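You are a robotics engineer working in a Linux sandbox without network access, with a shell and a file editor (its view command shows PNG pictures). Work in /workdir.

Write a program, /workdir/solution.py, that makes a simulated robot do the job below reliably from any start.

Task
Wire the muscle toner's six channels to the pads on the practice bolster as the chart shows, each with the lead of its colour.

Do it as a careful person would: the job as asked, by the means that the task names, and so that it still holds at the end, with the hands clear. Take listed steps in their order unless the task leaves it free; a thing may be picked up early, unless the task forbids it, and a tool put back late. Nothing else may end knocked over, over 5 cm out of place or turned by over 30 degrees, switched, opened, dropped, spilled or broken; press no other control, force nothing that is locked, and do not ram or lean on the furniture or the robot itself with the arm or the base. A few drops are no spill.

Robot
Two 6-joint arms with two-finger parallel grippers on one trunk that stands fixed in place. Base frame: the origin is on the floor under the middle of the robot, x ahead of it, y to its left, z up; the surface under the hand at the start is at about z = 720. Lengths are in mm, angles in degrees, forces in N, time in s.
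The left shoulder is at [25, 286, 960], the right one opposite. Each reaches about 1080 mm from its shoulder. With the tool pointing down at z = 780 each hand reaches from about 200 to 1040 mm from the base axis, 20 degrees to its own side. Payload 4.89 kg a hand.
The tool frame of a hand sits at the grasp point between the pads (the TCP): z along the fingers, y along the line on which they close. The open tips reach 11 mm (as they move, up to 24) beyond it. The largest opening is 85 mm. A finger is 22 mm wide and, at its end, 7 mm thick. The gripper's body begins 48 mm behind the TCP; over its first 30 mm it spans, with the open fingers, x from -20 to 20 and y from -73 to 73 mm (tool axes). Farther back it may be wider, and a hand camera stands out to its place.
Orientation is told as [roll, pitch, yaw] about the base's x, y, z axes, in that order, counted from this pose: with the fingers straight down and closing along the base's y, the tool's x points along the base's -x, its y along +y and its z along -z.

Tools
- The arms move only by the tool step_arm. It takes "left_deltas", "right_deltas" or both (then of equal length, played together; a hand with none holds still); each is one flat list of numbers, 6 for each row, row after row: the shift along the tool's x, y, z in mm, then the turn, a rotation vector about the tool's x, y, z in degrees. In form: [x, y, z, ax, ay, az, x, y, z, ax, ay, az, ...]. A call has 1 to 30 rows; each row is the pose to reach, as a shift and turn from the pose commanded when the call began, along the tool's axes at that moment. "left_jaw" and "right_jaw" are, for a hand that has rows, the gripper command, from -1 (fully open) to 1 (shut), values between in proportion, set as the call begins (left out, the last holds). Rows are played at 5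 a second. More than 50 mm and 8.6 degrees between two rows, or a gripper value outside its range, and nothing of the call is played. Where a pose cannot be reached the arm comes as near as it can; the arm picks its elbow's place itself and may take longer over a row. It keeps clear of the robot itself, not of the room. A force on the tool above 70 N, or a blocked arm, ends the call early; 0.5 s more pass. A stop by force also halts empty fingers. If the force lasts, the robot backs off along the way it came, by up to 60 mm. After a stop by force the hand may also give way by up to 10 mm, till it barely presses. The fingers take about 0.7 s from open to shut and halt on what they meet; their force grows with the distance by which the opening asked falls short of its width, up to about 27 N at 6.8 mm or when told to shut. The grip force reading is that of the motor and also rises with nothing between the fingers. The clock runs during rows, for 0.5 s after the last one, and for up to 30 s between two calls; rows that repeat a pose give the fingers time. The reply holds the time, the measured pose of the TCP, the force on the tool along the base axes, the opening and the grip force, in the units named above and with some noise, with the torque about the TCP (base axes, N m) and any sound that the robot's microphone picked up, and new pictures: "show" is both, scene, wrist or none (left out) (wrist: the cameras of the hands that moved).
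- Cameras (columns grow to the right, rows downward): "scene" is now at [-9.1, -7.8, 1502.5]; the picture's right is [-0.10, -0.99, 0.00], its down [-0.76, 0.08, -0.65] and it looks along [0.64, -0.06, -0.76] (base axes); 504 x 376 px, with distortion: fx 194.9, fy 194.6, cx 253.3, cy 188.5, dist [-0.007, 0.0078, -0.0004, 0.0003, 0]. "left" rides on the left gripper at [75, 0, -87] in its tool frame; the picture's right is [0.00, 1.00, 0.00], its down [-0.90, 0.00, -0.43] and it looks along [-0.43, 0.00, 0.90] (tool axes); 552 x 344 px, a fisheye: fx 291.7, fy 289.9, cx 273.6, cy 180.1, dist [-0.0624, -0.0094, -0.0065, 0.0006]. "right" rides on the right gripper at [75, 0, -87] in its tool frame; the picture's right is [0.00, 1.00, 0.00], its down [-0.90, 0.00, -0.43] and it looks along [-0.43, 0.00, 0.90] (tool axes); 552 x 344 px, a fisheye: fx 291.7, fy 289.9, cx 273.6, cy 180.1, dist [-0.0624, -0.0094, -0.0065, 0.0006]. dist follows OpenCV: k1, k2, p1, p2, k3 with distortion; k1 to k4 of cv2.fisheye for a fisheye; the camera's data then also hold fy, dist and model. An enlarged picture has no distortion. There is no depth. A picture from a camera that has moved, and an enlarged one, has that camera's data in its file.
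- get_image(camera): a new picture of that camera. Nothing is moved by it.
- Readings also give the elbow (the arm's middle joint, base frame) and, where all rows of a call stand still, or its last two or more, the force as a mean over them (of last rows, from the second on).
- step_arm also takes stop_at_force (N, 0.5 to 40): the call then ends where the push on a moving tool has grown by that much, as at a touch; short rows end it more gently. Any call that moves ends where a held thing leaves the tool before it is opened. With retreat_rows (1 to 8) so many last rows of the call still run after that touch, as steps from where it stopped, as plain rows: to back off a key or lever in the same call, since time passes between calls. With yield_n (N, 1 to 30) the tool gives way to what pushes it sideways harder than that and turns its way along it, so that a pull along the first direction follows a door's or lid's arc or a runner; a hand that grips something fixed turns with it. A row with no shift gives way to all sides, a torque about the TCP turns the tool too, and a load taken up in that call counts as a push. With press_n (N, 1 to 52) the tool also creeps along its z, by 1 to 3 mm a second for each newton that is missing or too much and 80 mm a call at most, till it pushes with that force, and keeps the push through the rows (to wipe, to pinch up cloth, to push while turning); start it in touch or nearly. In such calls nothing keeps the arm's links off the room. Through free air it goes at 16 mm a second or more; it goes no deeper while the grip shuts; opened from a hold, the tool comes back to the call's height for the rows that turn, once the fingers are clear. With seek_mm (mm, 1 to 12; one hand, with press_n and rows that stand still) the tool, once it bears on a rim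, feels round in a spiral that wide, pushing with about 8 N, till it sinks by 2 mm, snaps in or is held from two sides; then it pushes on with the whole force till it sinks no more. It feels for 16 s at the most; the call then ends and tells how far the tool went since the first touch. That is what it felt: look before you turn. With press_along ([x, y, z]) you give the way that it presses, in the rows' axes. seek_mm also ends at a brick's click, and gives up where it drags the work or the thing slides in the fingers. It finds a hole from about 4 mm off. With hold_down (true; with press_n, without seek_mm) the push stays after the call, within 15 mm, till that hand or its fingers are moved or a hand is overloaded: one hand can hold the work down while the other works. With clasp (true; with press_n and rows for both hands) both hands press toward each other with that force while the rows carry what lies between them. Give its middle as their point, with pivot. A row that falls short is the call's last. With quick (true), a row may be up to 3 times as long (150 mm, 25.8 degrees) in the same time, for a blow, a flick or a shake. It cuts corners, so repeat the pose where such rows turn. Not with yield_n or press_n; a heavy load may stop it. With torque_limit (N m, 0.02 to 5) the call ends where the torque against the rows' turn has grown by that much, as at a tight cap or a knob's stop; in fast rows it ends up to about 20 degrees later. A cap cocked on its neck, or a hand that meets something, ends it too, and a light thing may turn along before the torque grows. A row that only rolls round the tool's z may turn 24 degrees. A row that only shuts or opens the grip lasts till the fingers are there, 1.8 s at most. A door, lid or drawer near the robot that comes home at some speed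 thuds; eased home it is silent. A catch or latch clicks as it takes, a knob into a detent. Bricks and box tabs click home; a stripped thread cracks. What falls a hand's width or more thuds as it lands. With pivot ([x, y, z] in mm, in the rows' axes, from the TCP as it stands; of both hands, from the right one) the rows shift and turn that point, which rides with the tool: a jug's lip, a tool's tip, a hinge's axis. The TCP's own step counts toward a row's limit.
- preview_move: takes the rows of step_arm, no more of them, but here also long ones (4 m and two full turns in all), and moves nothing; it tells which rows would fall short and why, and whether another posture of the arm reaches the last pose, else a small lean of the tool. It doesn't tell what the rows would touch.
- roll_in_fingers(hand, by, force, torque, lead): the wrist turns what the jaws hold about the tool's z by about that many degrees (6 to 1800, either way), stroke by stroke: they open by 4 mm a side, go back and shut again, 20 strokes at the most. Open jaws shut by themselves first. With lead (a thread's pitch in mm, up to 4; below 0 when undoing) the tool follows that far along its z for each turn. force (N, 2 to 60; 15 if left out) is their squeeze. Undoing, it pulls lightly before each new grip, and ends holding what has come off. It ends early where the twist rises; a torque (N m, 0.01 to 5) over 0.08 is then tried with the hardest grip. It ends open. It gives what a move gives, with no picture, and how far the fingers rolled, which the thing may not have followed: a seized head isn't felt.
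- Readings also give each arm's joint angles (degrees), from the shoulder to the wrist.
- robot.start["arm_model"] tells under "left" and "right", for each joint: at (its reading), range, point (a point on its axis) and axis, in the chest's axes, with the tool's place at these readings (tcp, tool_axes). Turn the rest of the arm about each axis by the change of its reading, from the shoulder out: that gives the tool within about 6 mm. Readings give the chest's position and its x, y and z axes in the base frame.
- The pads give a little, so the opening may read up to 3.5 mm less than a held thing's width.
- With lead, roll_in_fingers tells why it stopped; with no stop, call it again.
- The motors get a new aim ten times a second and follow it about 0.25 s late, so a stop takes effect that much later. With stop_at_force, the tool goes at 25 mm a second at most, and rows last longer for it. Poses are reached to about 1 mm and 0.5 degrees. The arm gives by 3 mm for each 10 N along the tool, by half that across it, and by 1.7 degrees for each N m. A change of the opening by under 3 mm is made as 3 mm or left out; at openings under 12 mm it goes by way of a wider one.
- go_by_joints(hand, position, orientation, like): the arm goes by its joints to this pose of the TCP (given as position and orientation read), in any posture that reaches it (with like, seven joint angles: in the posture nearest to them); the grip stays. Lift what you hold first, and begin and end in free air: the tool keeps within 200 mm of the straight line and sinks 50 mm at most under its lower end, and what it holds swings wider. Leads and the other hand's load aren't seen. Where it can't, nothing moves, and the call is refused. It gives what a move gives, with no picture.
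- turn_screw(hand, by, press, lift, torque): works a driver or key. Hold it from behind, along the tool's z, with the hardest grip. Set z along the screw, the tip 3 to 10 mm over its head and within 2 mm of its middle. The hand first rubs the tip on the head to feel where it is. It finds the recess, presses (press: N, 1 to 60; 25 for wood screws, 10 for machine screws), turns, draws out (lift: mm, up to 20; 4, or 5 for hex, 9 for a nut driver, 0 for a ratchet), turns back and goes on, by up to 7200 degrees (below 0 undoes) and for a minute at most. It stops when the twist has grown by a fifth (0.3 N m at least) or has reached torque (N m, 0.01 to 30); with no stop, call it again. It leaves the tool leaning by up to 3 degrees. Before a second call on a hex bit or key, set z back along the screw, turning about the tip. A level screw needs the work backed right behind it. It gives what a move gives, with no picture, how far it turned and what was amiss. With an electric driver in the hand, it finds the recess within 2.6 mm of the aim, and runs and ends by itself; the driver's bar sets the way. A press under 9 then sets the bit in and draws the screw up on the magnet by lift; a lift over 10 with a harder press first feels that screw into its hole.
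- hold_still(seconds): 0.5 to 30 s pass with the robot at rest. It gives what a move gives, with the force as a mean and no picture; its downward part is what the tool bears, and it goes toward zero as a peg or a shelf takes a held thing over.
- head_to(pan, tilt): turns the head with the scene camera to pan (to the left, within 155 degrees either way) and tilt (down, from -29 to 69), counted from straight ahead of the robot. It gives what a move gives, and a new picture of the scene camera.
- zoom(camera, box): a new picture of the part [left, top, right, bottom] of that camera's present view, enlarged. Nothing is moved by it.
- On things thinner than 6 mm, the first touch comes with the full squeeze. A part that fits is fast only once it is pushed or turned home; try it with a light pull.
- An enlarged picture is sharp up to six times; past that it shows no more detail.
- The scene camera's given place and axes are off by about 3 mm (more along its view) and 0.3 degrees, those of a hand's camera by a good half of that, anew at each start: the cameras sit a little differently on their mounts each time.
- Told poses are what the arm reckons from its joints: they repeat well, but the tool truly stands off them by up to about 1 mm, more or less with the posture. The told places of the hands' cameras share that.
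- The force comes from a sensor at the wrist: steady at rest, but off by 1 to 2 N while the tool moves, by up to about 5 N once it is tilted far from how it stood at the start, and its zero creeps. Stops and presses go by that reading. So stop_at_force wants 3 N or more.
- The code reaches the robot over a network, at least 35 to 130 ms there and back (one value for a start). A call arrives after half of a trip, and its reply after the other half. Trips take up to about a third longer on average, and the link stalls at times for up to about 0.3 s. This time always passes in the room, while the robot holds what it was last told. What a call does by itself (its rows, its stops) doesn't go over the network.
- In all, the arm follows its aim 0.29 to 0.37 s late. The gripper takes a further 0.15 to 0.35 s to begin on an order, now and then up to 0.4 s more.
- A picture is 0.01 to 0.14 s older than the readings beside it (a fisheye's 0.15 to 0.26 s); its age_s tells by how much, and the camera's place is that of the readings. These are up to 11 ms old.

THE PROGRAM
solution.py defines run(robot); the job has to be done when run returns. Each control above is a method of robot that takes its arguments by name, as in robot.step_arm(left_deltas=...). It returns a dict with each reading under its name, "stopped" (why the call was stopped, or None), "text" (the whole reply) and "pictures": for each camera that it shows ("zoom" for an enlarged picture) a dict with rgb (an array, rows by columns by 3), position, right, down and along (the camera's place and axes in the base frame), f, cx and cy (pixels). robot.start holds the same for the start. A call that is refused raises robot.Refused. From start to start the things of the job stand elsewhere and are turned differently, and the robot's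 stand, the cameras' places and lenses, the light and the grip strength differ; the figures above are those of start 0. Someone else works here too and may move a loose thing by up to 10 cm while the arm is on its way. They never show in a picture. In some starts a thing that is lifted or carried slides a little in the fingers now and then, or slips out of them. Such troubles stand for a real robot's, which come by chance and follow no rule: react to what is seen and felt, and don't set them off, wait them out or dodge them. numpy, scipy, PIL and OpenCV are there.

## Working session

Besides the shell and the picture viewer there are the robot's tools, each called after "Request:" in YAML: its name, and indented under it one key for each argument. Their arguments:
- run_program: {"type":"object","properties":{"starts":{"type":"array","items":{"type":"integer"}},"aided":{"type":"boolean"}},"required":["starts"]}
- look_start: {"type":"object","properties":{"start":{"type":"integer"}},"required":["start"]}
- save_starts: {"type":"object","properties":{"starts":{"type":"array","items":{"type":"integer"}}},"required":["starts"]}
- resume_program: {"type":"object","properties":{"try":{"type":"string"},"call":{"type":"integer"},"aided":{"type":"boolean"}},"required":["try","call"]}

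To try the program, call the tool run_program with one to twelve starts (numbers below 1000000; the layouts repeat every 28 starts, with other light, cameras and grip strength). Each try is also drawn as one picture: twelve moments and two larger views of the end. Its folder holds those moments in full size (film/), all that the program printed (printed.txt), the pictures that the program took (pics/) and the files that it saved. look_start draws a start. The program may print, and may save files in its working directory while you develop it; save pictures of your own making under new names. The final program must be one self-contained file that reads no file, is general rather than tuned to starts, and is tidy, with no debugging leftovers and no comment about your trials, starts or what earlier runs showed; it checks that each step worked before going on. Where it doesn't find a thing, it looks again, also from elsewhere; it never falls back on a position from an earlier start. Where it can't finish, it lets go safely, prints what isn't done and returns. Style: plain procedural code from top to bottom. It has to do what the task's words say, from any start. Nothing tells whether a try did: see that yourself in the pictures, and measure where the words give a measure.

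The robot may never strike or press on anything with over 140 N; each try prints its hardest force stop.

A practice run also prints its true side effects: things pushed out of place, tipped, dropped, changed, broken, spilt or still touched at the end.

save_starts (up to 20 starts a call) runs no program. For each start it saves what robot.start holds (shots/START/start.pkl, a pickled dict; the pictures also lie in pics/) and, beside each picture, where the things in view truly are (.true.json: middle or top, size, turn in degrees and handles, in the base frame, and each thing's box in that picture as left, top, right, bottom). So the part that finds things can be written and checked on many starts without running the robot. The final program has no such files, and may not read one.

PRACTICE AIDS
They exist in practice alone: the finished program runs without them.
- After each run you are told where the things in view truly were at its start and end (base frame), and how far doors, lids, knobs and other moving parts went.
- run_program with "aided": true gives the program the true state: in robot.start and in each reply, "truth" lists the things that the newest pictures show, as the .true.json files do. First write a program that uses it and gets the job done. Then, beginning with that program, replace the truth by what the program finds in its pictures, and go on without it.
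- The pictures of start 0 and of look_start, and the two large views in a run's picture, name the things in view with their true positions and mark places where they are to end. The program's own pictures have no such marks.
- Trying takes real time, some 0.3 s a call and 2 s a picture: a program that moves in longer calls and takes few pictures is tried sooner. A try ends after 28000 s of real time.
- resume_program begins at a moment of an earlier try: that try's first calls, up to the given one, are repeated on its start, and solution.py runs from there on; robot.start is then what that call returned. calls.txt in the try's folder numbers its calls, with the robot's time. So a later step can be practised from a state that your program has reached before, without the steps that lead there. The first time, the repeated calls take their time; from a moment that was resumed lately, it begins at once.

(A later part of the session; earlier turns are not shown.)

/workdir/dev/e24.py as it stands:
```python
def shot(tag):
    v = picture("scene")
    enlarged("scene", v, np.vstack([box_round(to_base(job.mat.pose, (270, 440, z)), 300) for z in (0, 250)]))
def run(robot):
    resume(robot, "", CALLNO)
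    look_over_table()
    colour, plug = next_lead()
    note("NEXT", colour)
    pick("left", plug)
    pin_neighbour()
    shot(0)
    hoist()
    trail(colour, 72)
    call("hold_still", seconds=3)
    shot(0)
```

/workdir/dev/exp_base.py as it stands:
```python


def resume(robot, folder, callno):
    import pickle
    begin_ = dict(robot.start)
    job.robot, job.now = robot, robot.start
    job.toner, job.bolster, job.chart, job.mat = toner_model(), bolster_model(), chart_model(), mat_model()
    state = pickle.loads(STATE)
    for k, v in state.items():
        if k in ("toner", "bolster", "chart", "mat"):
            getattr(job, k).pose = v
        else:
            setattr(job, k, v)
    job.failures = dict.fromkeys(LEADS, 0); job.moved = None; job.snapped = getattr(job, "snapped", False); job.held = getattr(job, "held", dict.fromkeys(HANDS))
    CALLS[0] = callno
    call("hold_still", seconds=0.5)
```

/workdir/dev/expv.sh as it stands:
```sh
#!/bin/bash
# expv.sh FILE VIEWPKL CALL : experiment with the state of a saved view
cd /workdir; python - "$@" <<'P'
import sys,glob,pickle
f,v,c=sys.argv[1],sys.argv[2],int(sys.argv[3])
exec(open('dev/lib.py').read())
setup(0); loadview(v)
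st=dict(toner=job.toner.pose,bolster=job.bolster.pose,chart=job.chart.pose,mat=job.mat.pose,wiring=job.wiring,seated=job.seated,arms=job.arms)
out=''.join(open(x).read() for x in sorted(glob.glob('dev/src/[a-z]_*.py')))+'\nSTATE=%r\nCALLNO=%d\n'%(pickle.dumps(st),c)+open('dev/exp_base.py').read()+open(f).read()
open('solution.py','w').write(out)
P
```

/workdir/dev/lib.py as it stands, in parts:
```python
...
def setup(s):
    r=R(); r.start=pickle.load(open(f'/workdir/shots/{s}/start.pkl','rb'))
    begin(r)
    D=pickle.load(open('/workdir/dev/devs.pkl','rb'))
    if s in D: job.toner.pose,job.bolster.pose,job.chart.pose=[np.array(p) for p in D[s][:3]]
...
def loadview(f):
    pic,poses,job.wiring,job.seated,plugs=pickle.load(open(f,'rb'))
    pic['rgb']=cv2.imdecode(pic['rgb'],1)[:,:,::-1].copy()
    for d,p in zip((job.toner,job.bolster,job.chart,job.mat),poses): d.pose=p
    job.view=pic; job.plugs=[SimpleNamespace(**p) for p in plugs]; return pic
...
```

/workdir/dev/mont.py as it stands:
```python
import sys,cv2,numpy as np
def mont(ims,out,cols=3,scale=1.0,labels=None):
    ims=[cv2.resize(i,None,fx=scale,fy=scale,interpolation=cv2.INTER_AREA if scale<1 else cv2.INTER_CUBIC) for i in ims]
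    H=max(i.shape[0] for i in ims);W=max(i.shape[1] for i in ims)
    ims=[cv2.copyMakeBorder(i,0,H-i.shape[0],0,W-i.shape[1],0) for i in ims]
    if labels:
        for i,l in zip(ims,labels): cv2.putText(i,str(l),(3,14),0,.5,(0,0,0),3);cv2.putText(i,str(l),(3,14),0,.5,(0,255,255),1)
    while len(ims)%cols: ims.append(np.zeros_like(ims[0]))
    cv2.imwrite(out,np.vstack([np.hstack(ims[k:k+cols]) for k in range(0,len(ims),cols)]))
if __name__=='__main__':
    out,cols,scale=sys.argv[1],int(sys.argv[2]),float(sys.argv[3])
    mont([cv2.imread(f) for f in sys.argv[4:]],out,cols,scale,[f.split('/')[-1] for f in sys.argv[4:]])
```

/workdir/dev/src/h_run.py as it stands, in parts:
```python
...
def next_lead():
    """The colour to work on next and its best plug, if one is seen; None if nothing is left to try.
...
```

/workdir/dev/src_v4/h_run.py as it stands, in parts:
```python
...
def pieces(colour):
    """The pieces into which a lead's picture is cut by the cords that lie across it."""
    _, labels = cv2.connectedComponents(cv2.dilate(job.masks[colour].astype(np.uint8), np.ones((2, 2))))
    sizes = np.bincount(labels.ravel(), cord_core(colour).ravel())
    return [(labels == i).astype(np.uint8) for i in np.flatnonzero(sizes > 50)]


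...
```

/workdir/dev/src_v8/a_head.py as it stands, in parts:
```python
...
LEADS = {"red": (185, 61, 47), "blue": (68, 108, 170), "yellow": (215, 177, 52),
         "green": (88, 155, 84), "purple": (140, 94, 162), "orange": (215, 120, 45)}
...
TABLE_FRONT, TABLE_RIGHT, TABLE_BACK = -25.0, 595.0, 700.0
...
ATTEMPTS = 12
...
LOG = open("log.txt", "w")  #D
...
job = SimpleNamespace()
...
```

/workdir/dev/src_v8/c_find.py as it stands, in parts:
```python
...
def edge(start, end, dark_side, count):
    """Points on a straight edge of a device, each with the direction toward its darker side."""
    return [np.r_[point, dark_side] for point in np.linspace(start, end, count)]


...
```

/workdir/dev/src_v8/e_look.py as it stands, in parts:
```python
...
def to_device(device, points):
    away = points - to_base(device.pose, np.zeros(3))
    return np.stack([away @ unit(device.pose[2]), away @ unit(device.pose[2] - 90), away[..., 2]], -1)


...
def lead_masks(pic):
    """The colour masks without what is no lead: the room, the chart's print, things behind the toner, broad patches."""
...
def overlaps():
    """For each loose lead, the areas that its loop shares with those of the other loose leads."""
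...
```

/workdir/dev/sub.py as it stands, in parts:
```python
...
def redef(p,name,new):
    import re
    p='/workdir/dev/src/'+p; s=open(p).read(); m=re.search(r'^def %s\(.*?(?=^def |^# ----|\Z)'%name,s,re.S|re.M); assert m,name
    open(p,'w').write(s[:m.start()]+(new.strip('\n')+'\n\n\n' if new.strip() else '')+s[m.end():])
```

Request:
resume_program:
  try: "052_start46"
  call: 226

```text
start 46: the program ran to its end; ended at 580 s after 42 calls; force stops 0; side effects: toner yellow lead b is still touched; picture: runs/063_start46/film.png
truly, at the start (base frame, mm): red toner lead middle [717.0, -263.0, 722.0]; red toner plug middle [581.0, -114.0, 726.0], turned 45.0 degrees; red toner plug middle [609.0, -172.0, 726.0], turned 45.0 degrees; blue toner lead middle [655.0, -323.0, 723.0]; blue toner plug middle [519.0, -172.0, 726.0], turned 47.0 degrees; blue toner plug middle [550.0, -232.0, 727.0], turned 43.0 degrees; yellow toner lead middle [785.0, -199.0, 723.0]; yellow toner plug middle [645.0, -52.0, 726.0], turned 44.0 degrees; yellow toner plug middle [675.0, -112.0, 726.0], turned 49.0 degrees; green toner lead middle [624.0, -300.0, 724.0]; green toner plug middle [463.0, -180.0, 726.0], turned 53.0 degrees; green toner plug middle [498.0, -232.0, 726.0], turned 54.0 degrees; purple toner lead middle [763.0, -211.0, 725.0]; purple toner plug middle [599.0, -94.0, 726.0], turned -128.0 degrees; purple toner plug middle [635.0, -154.0, 728.0], turned -111.0 degrees; orange toner lead middle [687.0, -293.0, 722.0]
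truly, at the end (base frame, mm): red toner lead middle [789.0, 386.0, 734.0]; red toner plug middle [711.0, 178.0, 776.0], turned -135.0 degrees; blue toner lead middle [654.0, -324.0, 723.0]; blue toner plug middle [517.0, -174.0, 726.0], turned 44.0 degrees; blue toner plug middle [550.0, -232.0, 727.0], turned 43.0 degrees; yellow toner lead middle [658.0, 292.0, 753.0]; yellow toner plug middle [474.0, 46.0, 726.0], turned 149.0 degrees; yellow toner plug middle [877.0, 475.0, 844.0], turned -49.0 degrees; green toner lead middle [624.0, -300.0, 724.0]; green toner plug middle [464.0, -179.0, 726.0], turned 53.0 degrees; green toner plug middle [499.0, -231.0, 726.0], turned 55.0 degrees; purple toner lead middle [768.0, -192.0, 724.0]; purple toner plug middle [587.0, -111.0, 726.0], turned 57.0 degrees; purple toner plug middle [630.0, -169.0, 726.0], turned 86.0 degrees; orange toner lead middle [690.0, 284.0, 733.0]; orange toner plug middle [837.0, 335.0, 756.0], turned -140.0 degrees
```

```bash
cd /workdir && sed -i 's/    look_over_table()/    look_over_table()\n    job.failures.update({c: ATTEMPTS for c in LEADS if c not in ("blue", "green")})/' dev/e24.py && dev/expv.sh dev/e24.py runs/052_start46/view_226.pkl 226
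```

```text
(no output)
```

Request:
resume_program:
  try: "052_start46"
  call: 226

```text
start 46: the program ran to its end; ended at 582 s after 45 calls; force stops 0; side effects: toner blue lead a is still touched; picture: runs/064_start46/film.png
truly, at the start (base frame, mm): red toner lead middle [717.0, -263.0, 722.0]; red toner plug middle [581.0, -114.0, 726.0], turned 45.0 degrees; red toner plug middle [609.0, -172.0, 726.0], turned 45.0 degrees; blue toner lead middle [655.0, -323.0, 723.0]; blue toner plug middle [519.0, -172.0, 726.0], turned 47.0 degrees; blue toner plug middle [550.0, -232.0, 727.0], turned 43.0 degrees; yellow toner lead middle [785.0, -199.0, 723.0]; yellow toner plug middle [645.0, -52.0, 726.0], turned 44.0 degrees; yellow toner plug middle [675.0, -112.0, 726.0], turned 49.0 degrees; green toner lead middle [624.0, -300.0, 724.0]; green toner plug middle [463.0, -180.0, 726.0], turned 53.0 degrees; green toner plug middle [498.0, -232.0, 726.0], turned 54.0 degrees; purple toner lead middle [763.0, -211.0, 725.0]; purple toner plug middle [599.0, -94.0, 726.0], turned -128.0 degrees; purple toner plug middle [635.0, -154.0, 728.0], turned -111.0 degrees; orange toner lead middle [687.0, -293.0, 722.0]
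truly, at the end (base frame, mm): red toner lead middle [789.0, 386.0, 733.0]; red toner plug middle [711.0, 178.0, 776.0], turned -135.0 degrees; blue toner lead middle [699.0, 296.0, 769.0]; blue toner plug middle [909.0, 503.0, 844.0], turned -49.0 degrees; blue toner plug middle [485.0, 84.0, 726.0], turned 144.0 degrees; yellow toner lead middle [785.0, -199.0, 723.0]; yellow toner plug middle [645.0, -52.0, 726.0], turned 44.0 degrees; yellow toner plug middle [675.0, -112.0, 726.0], turned 49.0 degrees; green toner lead middle [624.0, -300.0, 722.0]; green toner plug middle [463.0, -180.0, 726.0], turned 50.0 degrees; green toner plug middle [499.0, -232.0, 726.0], turned 55.0 degrees; purple toner lead middle [763.0, -210.0, 725.0]; purple toner plug middle [600.0, -93.0, 726.0], turned -129.0 degrees; purple toner plug middle [636.0, -150.0, 727.0], turned -114.0 degrees; orange toner lead middle [682.0, 282.0, 734.0]; orange toner plug middle [837.0, 335.0, 756.0], turned -139.0 degrees
```

```bash
cd /workdir && grep -h ' plug \|NEXT\|PIN' runs/064_start46/log.txt; dev/expv.sh dev/e24.py runs/048_start44/view_130.pkl 130
```

```text
483#233   plug blue [166.0, 376.0] 136.0 score 0.86 clutter 0.16 pieces 3.0 take [1.0, 1.0] cost 12.0 4.6
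483#233   plug blue [103.0, 358.0] 132.0 score 0.81 clutter 0.0 pieces 3.0 take [1.0, 1.0] cost 12.0 -0.63
483#233   plug green [68.0, 398.0] 144.0 score 0.89 clutter 0.0 pieces 3.0 take [1.0, 1.0] cost 14.25 -1.3
483#233   plug green [129.0, 410.0] 144.0 score 0.87 clutter 0.0 pieces 3.0 take [1.0, 1.0] cost 14.25 -0.61
483#233 NEXT blue
507#243 PIN green green:4108 [382.4, 324.2, 6.0]
515#246 PIN at [4.0, -3.5, 0.0]
```

Request:
resume_program:
  try: "048_start44"
  call: 130

```text
start 44: the program ran to its end; ended at 385 s after 45 calls; force stops 0; side effects: toner blue lead a is still touched; picture: runs/065_start44/film.png
truly, at the start (base frame, mm): red toner lead middle [700.0, 17.0, 722.0]; red toner plug middle [503.0, 58.0, 726.0], turned 81.0 degrees; red toner plug middle [559.0, 27.0, 726.0], turned 81.0 degrees; blue toner lead middle [648.0, -248.0, 723.0]; blue toner plug middle [519.0, -92.0, 726.0], turned 44.0 degrees; blue toner plug middle [549.0, -150.0, 726.0], turned 45.0 degrees; yellow toner lead middle [799.0, -153.0, 723.0]; yellow toner plug middle [664.0, -3.0, 726.0], turned 44.0 degrees; yellow toner plug middle [691.0, -63.0, 726.0], turned 41.0 degrees; green toner lead middle [621.0, -260.0, 723.0]; green toner plug middle [466.0, -139.0, 726.0], turned 57.0 degrees; green toner plug middle [495.0, -186.0, 726.0], turned 54.0 degrees; purple toner lead middle [811.0, -207.0, 723.0]; purple toner plug middle [652.0, -76.0, 726.0], turned 53.0 degrees; purple toner plug middle [697.0, -136.0, 726.0], turned 38.0 degrees; orange toner lead middle [732.0, -241.0, 722.0]
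truly, at the end (base frame, mm): red toner lead middle [785.0, 424.0, 734.0]; red toner plug middle [699.0, 259.0, 776.0], turned -136.0 degrees; blue toner lead middle [709.0, 320.0, 767.0]; blue toner plug middle [938.0, 507.0, 841.0], turned -43.0 degrees; blue toner plug middle [467.0, 140.0, 726.0], turned 136.0 degrees; yellow toner lead middle [799.0, -153.0, 723.0]; yellow toner plug middle [664.0, -3.0, 726.0], turned 44.0 degrees; yellow toner plug middle [691.0, -62.0, 726.0], turned 41.0 degrees; green toner lead middle [623.0, -251.0, 722.0]; green toner plug middle [467.0, -129.0, 726.0], turned 65.0 degrees; green toner plug middle [495.0, -186.0, 726.0], turned 54.0 degrees; purple toner lead middle [811.0, -207.0, 723.0]; purple toner plug middle [653.0, -76.0, 726.0], turned 54.0 degrees; purple toner plug middle [697.0, -136.0, 726.0], turned 38.0 degrees; orange toner lead middle [732.0, -241.0, 722.0]; orange toner plug middle [601.0, -88.0, 726.0], turned 44.0 degrees
```

```bash
cd /workdir && grep -h ' plug \|NEXT\|PIN' runs/065_start44/log.txt; python dev/mont.py v/a.png 6 0.6 $(ls runs/064_start46/pics/*zoom*.png | tail -6) $(ls runs/065_start44/pics/*zoom*.png | tail -6)
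```

```text
286#137   plug blue [119.0, 350.0] 132.0 score 0.83 clutter 0.0 pieces 3.0 take [1.0, 1.0] cost 11.7 -0.78
286#137   plug blue [182.0, 369.0] 132.0 score 0.83 clutter 0.1 pieces 3.0 take [1.0, 1.0] cost 11.7 2.93
286#137   plug green [170.0, 432.0] 144.0 score 0.89 clutter 0.0 pieces 2.0 take [1.0, 1.0] cost 14.89 -0.53
286#137   plug green [115.0, 421.0] 148.0 score 0.88 clutter 0.0 pieces 2.0 take [1.0, 1.0] cost 14.89 -1.04
286#137 NEXT blue
311#147 PIN green green:4208 [332.2, 402.9, 6.0]
319#150 PIN at [1.0, -5.0, 0.0]
```

View /workdir/v/a.png

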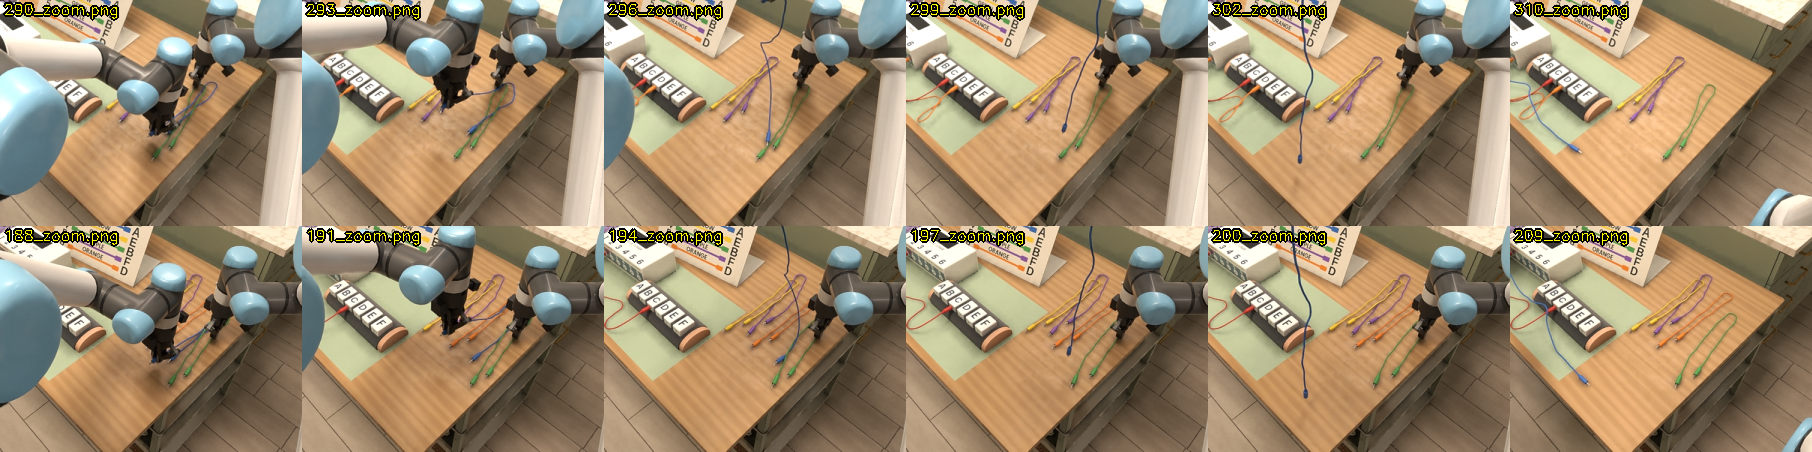

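```bash
cd /workdir && python - <<'E'
import sys; sys.path.insert(0,'dev')
from sub import *
redef('h_run.py','tangle','''
def tangle(colour, shared):
    """How likely a lead is to drag others along; nil if it lies on top.

    What lies across a hoisted lead is tipped over to that lead's side, so of two woven leads the one
    nearer to the table's edge has to wait. An end that is not seen may hang over that edge.
    """
    cuts, (second, first) = len(pieces(colour)) - 1, sorted(shared.values())[-2:]
    if cuts == 0 or first < 40:
        return 0
    ends = [TABLE_RIGHT - to_device(job.mat, plug.place)[1] for plug in job.plugs if plug.colour == colour]
    inside = min(ends) if len(ends) == 2 else 0
    return 3 + min(cuts, 4) + min(second / 100, 10) + min(first / 500, 1) * max(170 - inside, 0) / 12
''')
E
cat > dev/t_order.py <<'E'
exec(open('dev/lib.py').read())
import io
seen=set(); setup(1)
for r in sorted(glob.glob('runs/04[089]_start*')+glob.glob('runs/05[0-3]_start*'),reverse=True):
    s=int(r.split('start')[1])%28; v=sorted(glob.glob(r+'/view_0[0-4]*.pkl'))
    if s in seen or not v or s%2!=int(sys.argv[1]): continue
    seen.add(s); setup(1); pic=loadview(v[0]); job.masks=lead_masks(pic); LOG=io.StringIO()
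    O=overlaps(); order=[]
    for _ in range(6):
        c,p=next_lead(); left=[o for o in LEADS if job.failures[o]<ATTEMPTS and o!=c]
        order.append('%s(p%d%s)'%(c[:3],len(pieces(c)),''.join(' %s%d'%(o[0],O[c][o]) for o in left if O[c][o]>40))); job.failures[c]=ATTEMPTS
        top=cv2.dilate(job.masks[c],None,iterations=2)
        job.masks[c]=job.masks[c]*0
        for o in left: job.masks[o]=np.maximum(job.masks[o],top*cv2.morphologyEx(cv2.dilate(job.masks[o],None),cv2.MORPH_CLOSE,np.ones((15,15))))
    print(s,*order,flush=True)
E
(timeout 560 python dev/t_order.py 0 > /tmp/o0.txt 2>&1 &); timeout 560 python dev/t_order.py 1 > /tmp/o1.txt 2>&1; sleep 15; cat /tmp/o0.txt /tmp/o1.txt | sort -n
```

```text
0 blu(p1 r1072) ora(p1) red(p2 g2232) gre(p3) yel(p3 p2416) pur(p2)
1 blu(p1 g3116) gre(p1) red(p3 p1068 o120) yel(p1 p68) pur(p6 o1136) ora(p1)
2 gre(p1) blu(p1 o4320) red(p2 p8292) yel(p1 p136) pur(p3) ora(p3)
3 gre(p3 b2180) blu(p2 r2324 o52) yel(p4 p4888) red(p3 o5828) pur(p4 o3312) ora(p2)
4 red(p2 p140 o832) blu(p1) gre(p1) pur(p8 y4572 o4872) ora(p2 y6280) yel(p1)
5 gre(p1) red(p1) blu(p1 o2628) yel(p1) pur(p2) ora(p2)
6 gre(p1 b228) blu(p1) red(p1 o392) ora(p1) yel(p1) pur(p2)
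7 gre(p1) red(p2 p200 o312) yel(p1 p4324) blu(p2 o1168) pur(p3) ora(p5)
8 red(p4 y388 p4568) yel(p1) gre(p3 b5924 o44) ora(p7 b824 p2912) blu(p2) pur(p3)
9 gre(p1) blu(p2 r624) yel(p1) red(p4 o1984) ora(p1 p1076) pur(p4)
10 gre(p2 b232) red(p1 o112) blu(p1 o180) ora(p1) yel(p1) pur(p4)
11 blu(p1 g2660) gre(p1) red(p1 o1804) ora(p3 p416) yel(p2 p412) pur(p3)
12 gre(p1 r72 b3312 o2640) red(p3 b64 o2400) yel(p1) pur(p1) blu(p5 o2900) ora(p2)
13 gre(p1 b128) red(p1) yel(p1) ora(p3 b928) blu(p2) pur(p3)
14 gre(p2 b1728) blu(p2) yel(p2) ora(p1 r1800) red(p2) pur(p3)
15 yel(p1) ora(p2 r3200 b1072 g5620) red(p2 p2844) pur(p2) blu(p5 g2340) gre(p1)
16 red(p2 y48) ora(p4) yel(p2 p2884) pur(p3) blu(p2 g4172) gre(p1)
17 gre(p1) red(p1 p48 o228) ora(p1) blu(p1) yel(p2 p1212) pur(p2)
18 red(p1 p152 o256) ora(p3 g1492) yel(p2 p1988) pur(p1) blu(p4 g3940) gre(p1)
19 blu(p1 r6144 p704 o5796) gre(p1 o244) yel(p1) red(p4 p1036 o352) pur(p1) ora(p1)
20 red(p1 y2172 p5180 o14444) gre(p1) blu(p2) yel(p1 o2936) pur(p4 o8476) ora(p5)
24 blu(p1 r5928 p3372 o6124) red(p2 p1184) yel(p1 p144) pur(p2) gre(p1 o1036) ora(p3)
```

```bash
cd /workdir && dev/build.sh && ls runs/053_start20/film && python dev/mont.py v/a.png 2 0.8 $(for s in 20 21 22 23; do ls runs/053_start$s/pics/*zoom.png | sort -t/ -k4 -n | tail -5 | head -1; done); cat dev/src/g_plug.py
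```

```text
1531 solution.py
00_0s.png
01_87s.png
02_141s.png
03_263s.png
04_460s.png
05_600s.png
06_767s.png
07_876s.png
08_1131s.png
09_1398s.png
10_1481s.png
11_1603s.png
# ---------------------------------------------------------------- holding the devices

def pressing(hand, point, turn, lean=60):
    """The stance in which a hand, leant far over, has the lower edge of its fingertips on a point."""
    toward = heading_of(point - job.arms[hand].point[0]) + turn
    axes = tool_axes(toward + 180, lean * unit(toward - 90))
    return point - axes @ (-11, 0, FINGERTIP), axes


def holding_down(device, along, nearer=0.0):
    """Where the right hand holds a device, as near to a hole as the left hand and the chart allow; None if out of reach."""
    if device is job.bolster:
        spots = [((35, min(along + 138, 115), 69), 35)]
    else:
        spots = [((65, u + nearer, 93), turn) for u in np.linspace(min(along + 150, 126), 126, 8) for turn in (20, 8)]
        spots.append(((35, 128 + nearer, 93), 8))
    stances = [pressing("right", to_base(device.pose, spot), turn) for spot, turn in spots]
    return max((stance for stance in stances if reaches("right", *stance, 15)), default=None,
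               key=lambda stance: min(room_to_chart(wrist_place("right", *stance)), 85))


def toner_out_of_reach():
    """By how much the toner has to come along its row before the right hand can hold it."""
    return next((nearer for nearer in range(0, 100, 2) if holding_down(job.toner, 126, nearer)), 100)


def draw_toner(by):
    """Hook the left fingertips over the toner's far end and draw it toward the right hand."""
    along = unit(job.toner.pose[2] - 90)
    hooks = [pressing("left", to_base(job.toner.pose, (inward, -167, 77)), -15, 48) for inward in range(70, 10, -10)]
    position, axes = next((hook for hook in hooks if reaches("left", *hook, 18)), hooks[-1])
    travel({"left": (position + 60 * UP - 110 * axes[:, 2], axes)}, jaws={"left": 0}, rest=0)
    travel({"left": (position + 30 * UP, axes)}, step=25)
    move({"left": (position, axes)}, step=10, stop_at_force=6)
    if not shift("left", 30 * along, rows=6, rest=0, stop_at_force=6):
        shift("left", (by + 11) * along - 2 * UP, rows=8, stop_at_force=35)
    shift("left", 12 * UP - 6 * along, rest=0)
    lift_off("left")


def hold_down(stance, force, jaws):
    """Press the right fingers on a thing, so that it does not slide; tells whether the push has built up."""
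    position, axes = stance
    if length(stance_of("right")[0] - position) > 150:
        travel({"right": (position + 50 * UP - 110 * axes[:, 2], axes)}, rest=0)
    travel({"right": (position + 15 * UP, axes)}, step=20, rest=2, jaws={"right": jaws})
    if shift("right", -28 * UP, rows=6, rest=0, stop_at_force=5):
        raise Trouble("the right fingers found nothing to press on")
    note("touch", stance_of("right")[0] - position)  #D
    for _ in range(3):
        for push in sorted({min(force, 30), force}):
            shift("right", np.zeros(3), rest=6, press_n=push, press_along=(-UP @ axes).tolist(), hold_down=True)
        if force_on("right")[2] > 0.75 * force:
            return True
    return False


def steady(device, colour):
    """Hold a device down near a lead's hole; False if the right hand cannot reach it."""
    stance = holding_down(device, hole_of(device, colour)[1])
    if stance and not hold_down(stance, HOLDING_FORCE, 10):
        raise Trouble(f"the right hand could not hold the {device.name} down")
    return stance is not None


def lift_off(hand):
    shift(hand, 45 * UP, rows=3, rest=0)
    shift(hand, 35 * UP - 110 * stance_of(hand)[1][:, 2], rows=4, rest=0)


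# ---------------------------------------------------------------- plugging in

def refit(device):
    """Find a device exactly from the left hand, which hovers before it; False if it stands somewhere else by now."""
    pic = picture("left")
    hidden = cv2.dilate(sum(colour_masks(pic).values()), None, iterations=2)
    cv2.fillPoly(hidden, [FINGERS_IN_VIEW], 1)
    image = np.where(hidden > 0, np.nan, brightness(pic))
    near, score = fit_device(pic, image, device, device.pose, (17, 17, 5), 4)
    far, rival = fit_device(pic, image, device, device.pose, (110, 110, 15), 5)
    note("refit", device.name, near, "by", near - device.pose, "score", score, rival)  #D
    if max(score, rival) < 0.22:
        raise Trouble(f"the {device.name} is not where it was")
    device.pose = far if rival > score + 0.03 else near
    return device.pose is near


def before(device, back, up=0.0, aside=0.0, tilt=0.0):
    """The stance that has the held plug that far before, above and beside its seat, with its pin raised by an angle."""
    grip = job.held["left"]
    _, axes = holding("left", seat(device, grip.colour, -5, 50), device.pose[2], device.pose[2] + 90, tilt)
    return seat(device, grip.colour, back, up) + aside * unit(device.pose[2] - 90) - axes @ grip.offset, axes


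def approach(device):
    """Bring the held plug before a device, far enough from the row's first hole to see all of it, and find it exactly."""
    aside = max(0, -22 - hole_of(device, job.held["left"].colour)[1]) if device is job.toner else 0
    for _ in range(3):
        carry("left", before(device, 35, 80, aside), rest=2)
        if refit(device):
            return
    raise Trouble(f"the {device.name} could not be made out")


def slot_view(ahead):
    """An enlarged picture of what lies that far ahead of the held plug's middle, seen between the fingers."""
    middle = plug_place("left") - ahead * stance_of("left")[1][:, 0]
    return enlarged("left", picture("left"), box_round(middle, 26))


def barrel_front(pic):
    """The top of the held barrel's round front in a picture from the left hand."""
    grip, axes = job.held["left"], stance_of("left")[1]
    points = grid(plug_place("left") - axes @ (BARREL - 4, 0, RADIUS), axes[:, 1], -axes[:, 0], 25, 40, 0.2)
    hue = LEADS[grip.colour] - np.mean(LEADS[grip.colour])
    rgb = sample(pic, pic["rgb"], points)
    vivid = np.sqrt(np.clip(rgb @ hue / (hue @ hue), 0.8 * (rgb.max(2) > 240), 0.8))
    ahead, aside = np.mgrid[-50:16, -40:41] * 0.2
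    off = np.hypot(aside, np.maximum(ahead + 5.7, 0))
    inside, rim = (off > 3) & (off < 5.7), (off > 5.9) & (off < 7.5) & (ahead > -5.7)
    scores = cv2.matchTemplate(np.float32(vivid), np.float32(inside / inside.sum() - rim / rim.sum()), cv2.TM_CCORR)
    _, score, _, (column, row) = cv2.minMaxLoc(scores)
    note("front", (row + 50) * 0.2 - 24, (column + 40) * 0.2 - 12.5, "score", score)  #D
    if score < 0.18:
        raise Trouble(f"the {grip.colour} plug is not seen in the fingers")
    return points[row + 50, column + 40]


def pin_showing(pic, front):
    """How much of the pin shows beyond the barrel's front against a dark ground."""
    axes = stance_of("left")[1]
    strip = sample(pic, brightness(pic), grid(front - 7.5 * axes[:, 0], axes[:, 1], -axes[:, 0], 8, 14, 0.2))
    contrast = strip[:, 15:26].mean(1) - np.minimum(strip[:, :8].mean(1), strip[:, -8:].mean(1))
    return 0.5 + 0.2 * np.cumsum(contrast - 0.3).argmax()


def measure_grip(device):
    """See how the plug sits in the fingers: the further its pin hangs down, the less of it shows beyond the barrel."""
    grip, axes = job.held["left"], before(device, 0)[1]
    hole = hole_of(device, grip.colour)
    dark = hole + ((0, -21.5 * np.sign(hole[1]), 4) if device is job.toner else (-10, 0, -30))
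    carry("left", (to_base(device.pose, dark) - axes @ (grip.offset + (-50, 0, 31)), axes), step=15, rest=2)
    pic = slot_view(18)
    front = barrel_front(pic)
    pin = pin_showing(pic, front)
    tilt = (8.6 - pin) / 0.35 if pin > 1 else 32.0
    grip.tilt = max(tilt, -12) if abs(tilt) > 4 else 0.0
    sin, cos = np.sin(np.radians(grip.tilt)), np.cos(np.radians(grip.tilt))
    raised = max(0, 15 * sin - 5 * cos, -24 * sin)
    position, axes = stance_of("left")
    grip.offset = (front - position) @ axes + (BARREL * cos + RADIUS * sin + raised, 0, RADIUS * cos - BARREL * sin - raised)
    note("GRIP", "pin", pin, "tilt", grip.tilt, "offset", grip.offset)  #D


def find_hole(pic, device, hole):
    """Where the dark hole lies that is expected at a point of a device's front."""
    points = grid(hole, unit(device.pose[2] - 90), UP, 22, 22, 0.2)
    face = cv2.GaussianBlur(sample(pic, brightness(pic), points), (0, 0), 3)
    spokes = [(int(round(18 * np.sin(t))), int(round(18 * np.cos(t)))) for t in np.radians(np.arange(0, 360, 45))]
    core = cv2.GaussianBlur(face, (0, 0), 4)
    contrast = np.sort([np.roll(face, spoke, (0, 1)) for spoke in spokes], 0)[1] - core
    contrast = contrast[18:-18, 18:-18]
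    row, column = np.unravel_index(contrast.argmax(), contrast.shape)
    note("hole", (column + 18) * 0.2 - 11, (row + 18) * 0.2 - 11, "contrast", contrast.max())  #D
    if contrast.max() < 0.15:
        return hole
    return on_plane(pic, project(pic, points[row + 18, column + 18]), hole, UP)


def steer(place):
    """Shift the held plug to a place, to within a millimetre, unless it touches something on the way."""
    for _ in range(3):
        error = place - plug_place("left")
        if length(error) > 0.7 and length(force_on("left") - job.held["left"].load) < 4:
            shift("left", error, rows=int(length(error) / 5) + 1, stop_at_force=8)


def start_plug(device):
    """Bring the pin level before its hole and feel it in until it meets the catch; returns the hole's place or None."""
    grip, inward = job.held["left"], unit(device.pose[2])
    carry("left", before(device, 22), step=8, rest=2, stop_at_force=10)
    hole = find_hole(slot_view(30), device, to_base(device.pose, hole_of(device, grip.colour)))
    if grip.tilt:
        carry("left", before(device, 26, tilt=grip.tilt), rest=2, stop_at_force=10)
    job.snapped, grip.load = False, force_on("left")
    for width, up in ((3, 0), (4, 3), (4, -3)):
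        steer(hole - (TIP + 8) * inward + up * UP)
        shift("left", np.zeros(3), press_n=10, seek_mm=width, press_along=(inward @ stance_of("left")[1]).tolist())
        check_grip("left")
        tip = plug_place("left") + TIP * inward - hole
        note("START", grip.colour, device.name, "depth", tip @ inward, "u", tip @ unit(device.pose[2] - 90), "z", tip[2], "snap", job.snapped, extra()[:120])  #D
        if job.snapped or (tip @ inward > 2.5 and "sank" in (job.now["stopped"] or "")):
            return hole
        shift("left", -11 * inward, rows=2, rest=2)
    return None


def push_on(device, hole, force, give, rocking=()):
    """Push a started plug, yielding to its sides, until it snaps in, bears a force or has given by a length.

    Returns whether the fingers met any resistance.
    """
    grip, inward, rocking = job.held["left"], unit(device.pose[2]), list(rocking)
    limit, met = plug_place("left") @ inward + 14, False
    pushes = []  #D
    for _ in range(25):
        position, axes = stance_of("left")
        felt = force_on("left") - grip.load
        push, depth = -felt @ inward, plug_place("left") @ inward
        pushes.append("%.0f,%.0f,%.0f/%.1f" % (push, felt @ unit(device.pose[2] - 90), felt[2], (plug_place("left") - hole) @ inward + TIP))  #D
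        if push > 4 and not met:
            limit, met = depth + give, True
        at_front = (position + axes @ (-11, 0, FINGERTIP) - hole) @ inward > 0
        if job.snapped or (push > force and not rocking) or depth > limit or at_front:
            break
        shift("left", rocking.pop(0) if push > force else 2.5 * inward + 0.15 * (felt + push * inward))
    note("HOME", device.name, hole_of(device, grip.colour)[1], job.snapped, "w", opening("left"), *pushes)  #D
    for _ in range(4):
        felt = force_on("left") - grip.load
        if length(felt) > 8:
            shift("left", felt / 6)
    return met


def grip_anew(device, place, along, deep, width):
    """Open the fingers round a plug whose pin rests in a hole, and close them upright at another place along it."""
    grip, axes = job.held["left"], before(device, 0)[1]
    grip.offset = np.array([along, grip.offset[1], deep])
    set_jaws("left", 18)
    move({"left": (place - axes @ grip.offset, axes)}, step=10, rest=2)
    grip.load = force_on("left")
    set_jaws("left", width)


def tap_home(device, hole):
    """Give the plug's shoulder short, brisk pushes, against which a device that slides under a slow one stands."""
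    set_jaws("left", 9.5)
    for _ in range(3):
        if not job.snapped and push_on(device, hole, 4, 0):
            row = np.r_[unit(device.pose[2]) @ stance_of("left")[1], 0, 0, 0]
            call("step_arm", left_deltas=np.outer((-26, -26, 13, 13, 0, 0), row).ravel().tolist())
            note("TAP", job.snapped, force_on("left"), extra())  #D


def push_home(device, hole, steadied):
    """Push a plug home by its barrel or else from behind, where it is free to line up; if it stays out, take it again."""
    place, side = plug_place("left") * (1, 1, 0) + hole[2] * UP, unit(device.pose[2] - 90)
    push_on(device, hole, 28, 4.5 if steadied else 2.5)
    if not job.snapped:
        grip_anew(device, place, -29, 14, 5)
        rocking = [-3 * UP, 6 * UP, -3 * UP, 1.5 * side, -3 * side, 1.5 * side]
        if push_on(device, hole, PUSHING_FORCE, 7 if steadied else 0.5, rocking) and not job.snapped:
            tap_home(device, hole)
            place = plug_place("left") * (1, 1, 0) + hole[2] * UP
    if not job.snapped:
        grip_anew(device, place, -10, 18, 0)
        check_grip("left")


def plug_in(device):
    """Plug the lead that the left hand holds into a device until it is heard to snap in, the right hand holding it down."""
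    colour = job.held["left"].colour
    for _ in range(3):
        approach(device)
        measure_grip(device)
        steadied = steady(device, colour)
        hole = start_plug(device)
        if hole is not None:
            push_home(device, hole, steadied)
        if job.snapped:
            job.seated.add((colour, device.name))
            let_go("left")
        else:
            note("AGAIN", colour, device.name)  #D
            shift("left", -30 * unit(device.pose[2]), rows=3)
        if steadied:
            lift_off("right")
        if job.snapped:
            return
    raise Trouble(f"the {colour} plug did not snap into the {device.name}")


def unplug(colour):
    """Take a lead's plug straight out of the toner again."""
    job.held["left"] = SimpleNamespace(colour=colour, heading=job.toner.pose[2], offset=np.array([-7.0, 0, 19]), thickness=10)
    set_jaws("left", 20)
    approach(job.toner)
    carry("left", before(job.toner, 0, 35), step=15)
    steadied = steady(job.toner, colour)
    carry("left", before(job.toner, 0), step=8, rest=2, stop_at_force=8)
    set_jaws("left", 0)
    shift("left", -40 * unit(job.toner.pose[2]), rows=20)
    if steadied:
        lift_off("right")
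    check_grip("left")
    job.seated.remove((colour, "toner"))
    carry("left", before(job.toner, 70, 90), rest=0, stop_at_force=SNAG)
```

View /workdir/v/a.png

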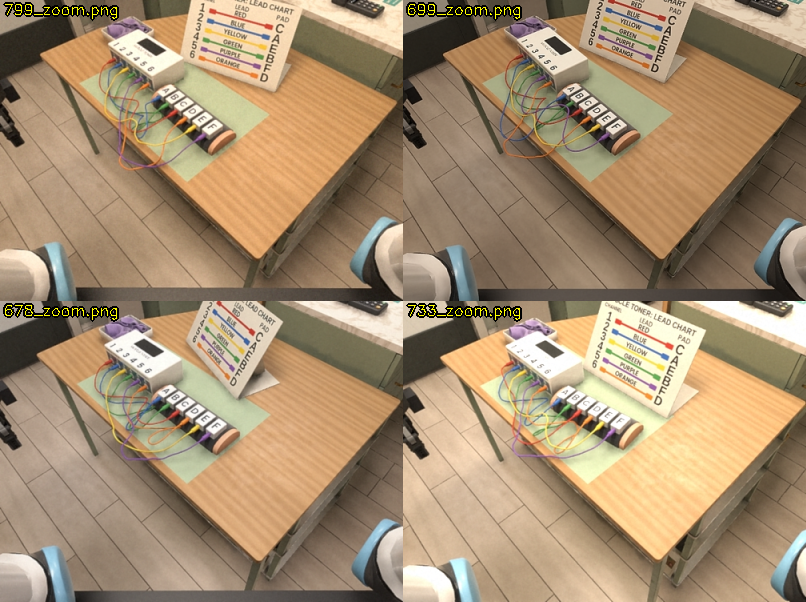

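Request:
run_program:
  starts: [52,48,72,74,71,51]

```text
start 52: the program ran to its end; ended at 1482 s after 641 calls; force stops 2, the hardest at 70 N; side effects: none; picture: runs/066_start52/film.png
truly, at the start (base frame, mm): red toner lead middle [675.0, -347.0, 722.0]; red toner plug middle [543.0, -196.0, 726.0], turned 44.0 degrees; red toner plug middle [569.0, -253.0, 726.0], turned 44.0 degrees; blue toner lead middle [605.0, -317.0, 726.0]; blue toner plug middle [433.0, -228.0, 726.0], turned 67.0 degrees; blue toner plug middle [480.0, -271.0, 726.0], turned 67.0 degrees; yellow toner lead middle [751.0, -316.0, 722.0]; yellow toner plug middle [614.0, -168.0, 726.0], turned 49.0 degrees; yellow toner plug middle [644.0, -223.0, 726.0], turned 49.0 degrees; green toner lead middle [707.0, -507.0, 727.0]; green toner plug middle [538.0, -409.0, 728.0], turned 46.0 degrees; green toner plug middle [578.0, -446.0, 726.0], turned 64.0 degrees; purple toner lead middle [712.0, -339.0, 722.0]; purple toner plug middle [576.0, -190.0, 726.0], turned 45.0 degrees; purple toner plug middle [604.0, -247.0, 726.0], turned 45.0 degrees; orange toner lead middle [678.0, -437.0, 723.0]
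truly, at the end (base frame, mm): red toner lead middle [759.0, 255.0, 741.0]; red toner plug middle [680.0, 63.0, 776.0], turned -130.0 degrees; blue toner lead middle [764.0, 247.0, 733.0]; blue toner plug middle [739.0, 133.0, 776.0], turned -131.0 degrees; yellow toner lead middle [672.0, 221.0, 741.0]; yellow toner plug middle [911.0, 293.0, 756.0], turned -135.0 degrees; yellow toner plug middle [619.0, -5.0, 776.0], turned -130.0 degrees; green toner lead middle [746.0, 232.0, 751.0]; green toner plug middle [881.0, 262.0, 756.0], turned -135.0 degrees; green toner plug middle [710.0, 98.0, 776.0], turned -131.0 degrees; purple toner lead middle [631.0, 170.0, 736.0]; purple toner plug middle [851.0, 232.0, 756.0], turned -135.0 degrees; purple toner plug middle [589.0, -41.0, 776.0], turned -131.0 degrees; orange toner lead middle [614.0, 161.0, 751.0]; orange toner plug middle [649.0, 29.0, 776.0], turned 49.0 degrees; orange toner plug middle [820.0, 202.0, 756.0], turned -134.0 degrees
truly, parts that move: reception desk till top drawer slides from 0 (shut) to 368 (open) mm: 0 at the start, 0 to 0 on the way, 0 at the end
All six channels are wired as the chart shows.

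start 48: the program ran to its end; ended at 1458 s after 628 calls; force stops 0; side effects: none; picture: runs/066_start48/film.png
truly, at the start (base frame, mm): red toner lead middle [652.0, -213.0, 723.0]; red toner plug middle [501.0, -88.0, 726.0], turned 51.0 degrees; red toner plug middle [535.0, -142.0, 726.0], turned 51.0 degrees; blue toner lead middle [752.0, -462.0, 723.0]; blue toner plug middle [599.0, -340.0, 726.0], turned 55.0 degrees; blue toner plug middle [627.0, -385.0, 726.0], turned 56.0 degrees; yellow toner lead middle [795.0, -301.0, 723.0]; yellow toner plug middle [666.0, -144.0, 726.0], turned 41.0 degrees; yellow toner plug middle [692.0, -207.0, 726.0], turned 49.0 degrees; green toner lead middle [586.0, -366.0, 722.0]; green toner plug middle [462.0, -208.0, 726.0], turned 47.0 degrees; green toner plug middle [492.0, -264.0, 726.0], turned 47.0 degrees; purple toner lead middle [751.0, -303.0, 723.0]; purple toner plug middle [620.0, -154.0, 726.0], turned 40.0 degrees; purple toner plug middle [641.0, -208.0, 726.0], turned 45.0 degrees; orange toner lead middle [738.0, -401.0, 723.0]
truly, at the end (base frame, mm): red toner lead middle [802.0, 301.0, 742.0]; red toner plug middle [696.0, 122.0, 776.0], turned -136.0 degrees; blue toner lead middle [781.0, 332.0, 745.0]; blue toner plug middle [763.0, 185.0, 776.0], turned -136.0 degrees; yellow toner lead middle [686.0, 272.0, 736.0]; yellow toner plug middle [629.0, 59.0, 776.0], turned -136.0 degrees; green toner lead middle [742.0, 259.0, 733.0]; green toner plug middle [729.0, 153.0, 776.0], turned -137.0 degrees; purple toner lead middle [646.0, 232.0, 738.0]; purple toner plug middle [879.0, 270.0, 756.0], turned -134.0 degrees; purple toner plug middle [595.0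, 28.0, 776.0], turned -137.0 degrees; orange toner lead middle [676.0, 200.0, 750.0]; orange toner plug middle [850.0, 238.0, 756.0], turned -134.0 degrees; orange toner plug middle [662.0, 91.0, 776.0], turned -136.0 degrees
All six channels are wired as the chart shows.

start 72: the program ran to its end; ended at 1969 s after 926 calls; force stops 1, the hardest at 70 N; side effects: none; picture: runs/066_start72/film.png
truly, at the start (base frame, mm): red toner lead middle [700.0, 17.0, 722.0]; red toner plug middle [503.0, 58.0, 726.0], turned 81.0 degrees; red toner plug middle [559.0, 28.0, 726.0], turned 81.0 degrees; blue toner lead middle [648.0, -248.0, 723.0]; blue toner plug middle [519.0, -92.0, 726.0], turned 44.0 degrees; blue toner plug middle [549.0, -150.0, 726.0], turned 45.0 degrees; yellow toner lead middle [799.0, -153.0, 723.0]; yellow toner plug middle [664.0, -2.0, 726.0], turned 44.0 degrees; yellow toner plug middle [691.0, -62.0, 726.0], turned 41.0 degrees; green toner lead middle [622.0, -260.0, 723.0]; green toner plug middle [466.0, -139.0, 726.0], turned 57.0 degrees; green toner plug middle [495.0, -186.0, 726.0], turned 54.0 degrees; purple toner lead middle [811.0, -207.0, 723.0]; purple toner plug middle [652.0, -76.0, 726.0], turned 53.0 degrees; purple toner plug middle [697.0, -136.0, 726.0], turned 38.0 degrees; orange toner lead middle [732.0, -240.0, 722.0]
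truly, at the end (base frame, mm): red toner lead middle [794.0, 426.0, 736.0]; red toner plug middle [1020.0, 486.0, 756.0], turned -135.0 degrees; red toner plug middle [722.0, 248.0, 776.0], turned -143.0 degrees; blue toner lead middle [815.0, 419.0, 742.0]; blue toner plug middle [991.0, 455.0, 756.0], turned -135.0 degrees; blue toner plug middle [796.0, 303.0, 776.0], turned -143.0 degrees; yellow toner lead middle [709.0, 395.0, 736.0]; yellow toner plug middle [960.0, 424.0, 756.0], turned -135.0 degrees; yellow toner plug middle [648.0, 193.0, 776.0], turned -136.0 degrees; green toner lead middle [766.0, 369.0, 760.0]; green toner plug middle [930.0, 394.0, 756.0], turned -135.0 degrees; green toner plug middle [759.0, 276.0, 776.0], turned -145.0 degrees; purple toner lead middle [652.0, 356.0, 738.0]; purple toner plug middle [900.0, 363.0, 756.0], turned -135.0 degrees; purple toner plug middle [612.0, 165.0, 776.0], turned -142.0 degrees; orange toner lead middle [698.0, 227.0, 768.0]
Setback: the green lead has slipped out of the fingers.
Setback: the green plug is not where it was.
All six channels are wired as the chart shows.

start 74: the program ran to its end; ended at 1604 s after 713 calls; force stops 1, the hardest at 70 N; side effects: none; picture: runs/066_start74/film.png
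truly, at the start (base frame, mm): red toner lead middle [717.0, -263.0, 722.0]; red toner plug middle [581.0, -114.0, 726.0], turned 45.0 degrees; red toner plug middle [609.0, -171.0, 726.0], turned 45.0 degrees; blue toner lead middle [655.0, -323.0, 723.0]; blue toner plug middle [519.0, -172.0, 726.0], turned 47.0 degrees; blue toner plug middle [550.0, -232.0, 727.0], turned 44.0 degrees; yellow toner lead middle [785.0, -198.0, 723.0]; yellow toner plug middle [645.0, -52.0, 726.0], turned 44.0 degrees; yellow toner plug middle [675.0, -112.0, 726.0], turned 49.0 degrees; green toner lead middle [624.0, -299.0, 724.0]; green toner plug middle [463.0, -180.0, 726.0], turned 53.0 degrees; green toner plug middle [498.0, -232.0, 726.0], turned 54.0 degrees; purple toner lead middle [763.0, -210.0, 725.0]; purple toner plug middle [599.0, -94.0, 726.0], turned -128.0 degrees; purple toner plug middle [635.0, -153.0, 728.0], turned -111.0 degrees; orange toner lead middle [687.0, -293.0, 722.0]
truly, at the end (base frame, mm): red toner lead middle [789.0, 386.0, 734.0]; red toner plug middle [712.0, 178.0, 776.0], turned -135.0 degrees; blue toner lead middle [801.0, 362.0, 740.0]; blue toner plug middle [970.0, 446.0, 756.0], turned -140.0 degrees; blue toner plug middle [777.0, 243.0, 776.0], turned -135.0 degrees; yellow toner lead middle [711.0, 288.0, 762.0]; yellow toner plug middle [936.0, 418.0, 756.0], turned -140.0 degrees; yellow toner plug middle [646.0, 113.0, 776.0], turned -135.0 degrees; green toner lead middle [731.0, 331.0, 747.0]; green toner plug middle [903.0, 392.0, 756.0], turned -140.0 degrees; green toner plug middle [744.0, 210.0, 776.0], turned -135.0 degrees; purple toner lead middle [640.0, 309.0, 732.0]; purple toner plug middle [870.0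, 364.0, 756.0], turned 39.0 degrees; purple toner plug middle [613.0, 81.0, 776.0], turned 45.0 degrees; orange toner lead middle [687.0, 283.0, 733.0]; orange toner plug middle [837.0, 336.0, 755.0], turned -140.0 degrees
Setback: the left hand was held up on its way.
All six channels are wired as the chart shows.

start 71: the program ran to its end; ended at 2386 s after 1024 calls; force stops 1, the hardest at 70 N; side effects: none; picture: runs/066_start71/film.png
truly, at the start (base frame, mm): red toner lead middle [806.0, -370.0, 725.0]; red toner plug middle [640.0, -260.0, 726.0], turned 62.0 degrees; red toner plug middle [680.0, -303.0, 726.0], turned 60.0 degrees; blue toner lead middle [614.0, -339.0, 723.0]; blue toner plug middle [501.0, -170.0, 726.0], turned 38.0 degrees; blue toner plug middle [524.0, -234.0, 727.0], turned 33.0 degrees; yellow toner lead middle [797.0, -272.0, 722.0]; yellow toner plug middle [653.0, -131.0, 726.0], turned 49.0 degrees; yellow toner plug middle [684.0, -187.0, 726.0], turned 49.0 degrees; green toner lead middle [649.0, -333.0, 724.0]; green toner plug middle [465.0, -253.0, 726.0], turned 73.0 degrees; green toner plug middle [513.0, -296.0, 727.0], turned 70.0 degrees; purple toner lead middle [752.0, -303.0, 724.0]; purple toner plug middle [611.0, -154.0, 726.0], turned 45.0 degrees; purple toner plug middle [644.0, -216.0, 726.0], turned 44.0 degrees; orange toner lead middle [664.0, -314.0, 726.0]
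truly, at the end (base frame, mm): red toner lead middle [784.0, 251.0, 746.0]; red toner plug middle [1026.0, 365.0, 756.0], turned -135.0 degrees; red toner plug middle [709.0, 113.0, 776.0], turned -137.0 degrees; blue toner lead middle [802.0, 267.0, 747.0]; blue toner plug middle [996.0, 334.0, 756.0], turned -136.0 degrees; blue toner plug middle [777.0, 176.0, 776.0], turned -137.0 degrees; yellow toner lead middle [723.0, 234.0, 736.0]; yellow toner plug middle [964.0, 305.0, 756.0], turned -135.0 degrees; yellow toner plug middle [642.0, 50.0, 776.0], turned -136.0 degrees; green toner lead middle [770.0, 243.0, 761.0]; green toner plug middle [933.0, 275.0, 756.0], turned -136.0 degrees; green toner plug middle [742.0, 145.0, 776.0], turned -137.0 degrees; purple toner lead middle [557.0, 100.0, 728.0]; purple toner plug middle [556.0, 28.0, 730.0], turned 18.0 degrees; purple toner plug middle [565.0, -27.0, 726.0], turned 169.0 degrees; orange toner lead middle [696.0, 157.0, 752.0]
Setback: the left hand was held up on its way.
Setback: the left hand was held up on its way.
Setback: the left hand was held up on its way.
Setback: the left hand was held up on its way.
Setback: the left hand was held up on its way.
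Setback: the purple lead has slipped out of the fingers.
Setback: the left hand was held up on its way.
Setback: the blue lead has slipped out of the fingers.
Not done: the purple lead is not in the toner; the purple lead is not in the bolster.

start 51: the program ran to its end; ended at 1512 s after 661 calls; force stops 0; side effects: none; picture: runs/066_start51/film.png
truly, at the start (base frame, mm): red toner lead middle [753.0, -277.0, 723.0]; red toner plug middle [609.0, -133.0, 726.0], turned 44.0 degrees; red toner plug middle [644.0, -195.0, 726.0], turned 40.0 degrees; blue toner lead middle [691.0, -335.0, 722.0]; blue toner plug middle [549.0, -193.0, 726.0], turned 48.0 degrees; blue toner plug middle [579.0, -249.0, 726.0], turned 48.0 degrees; yellow toner lead middle [813.0, -238.0, 722.0]; yellow toner plug middle [677.0, -89.0, 726.0], turned 45.0 degrees; yellow toner plug middle [705.0, -147.0, 726.0], turned 45.0 degrees; green toner lead middle [719.0, -471.0, 722.0]; green toner plug middle [597.0, -311.0, 726.0], turned 40.0 degrees; green toner plug middle [620.0, -371.0, 726.0], turned 40.0 degrees; purple toner lead middle [776.0, -272.0, 723.0]; purple toner plug middle [656.0, -112.0, 726.0], turned 47.0 degrees; purple toner plug middle [685.0, -164.0, 726.0], turned 30.0 degrees; orange toner lead middle [694.0, -276.0, 722.0]
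truly, at the end (base frame, mm): red toner lead middle [803.0, 357.0, 736.0]; red toner plug middle [739.0, 147.0, 776.0], turned -127.0 degrees; blue toner lead middle [828.0, 347.0, 732.0]; blue toner plug middle [795.0, 220.0, 776.0], turned -127.0 degrees; yellow toner lead middle [754.0, 292.0, 750.0]; yellow toner plug middle [683.0, 74.0, 776.0], turned -127.0 degrees; green toner lead middle [799.0, 329.0, 740.0]; green toner plug middle [767.0, 184.0, 776.0], turned -126.0 degrees; purple toner lead middle [686.0, 271.0, 734.0]; purple toner plug middle [656.0, 38.0, 776.0], turned -128.0 degrees; purple toner plug middle [914.0, 321.0, 756.0], turned -136.0 degrees; orange toner lead middle [715.0, 232.0, 741.0]; orange toner plug middle [883.0, 291.0, 756.0], turned -137.0 degrees; orange toner plug middle [711.0, 111.0, 776.0], turned -127.0 degrees
All six channels are wired as the chart shows.
```

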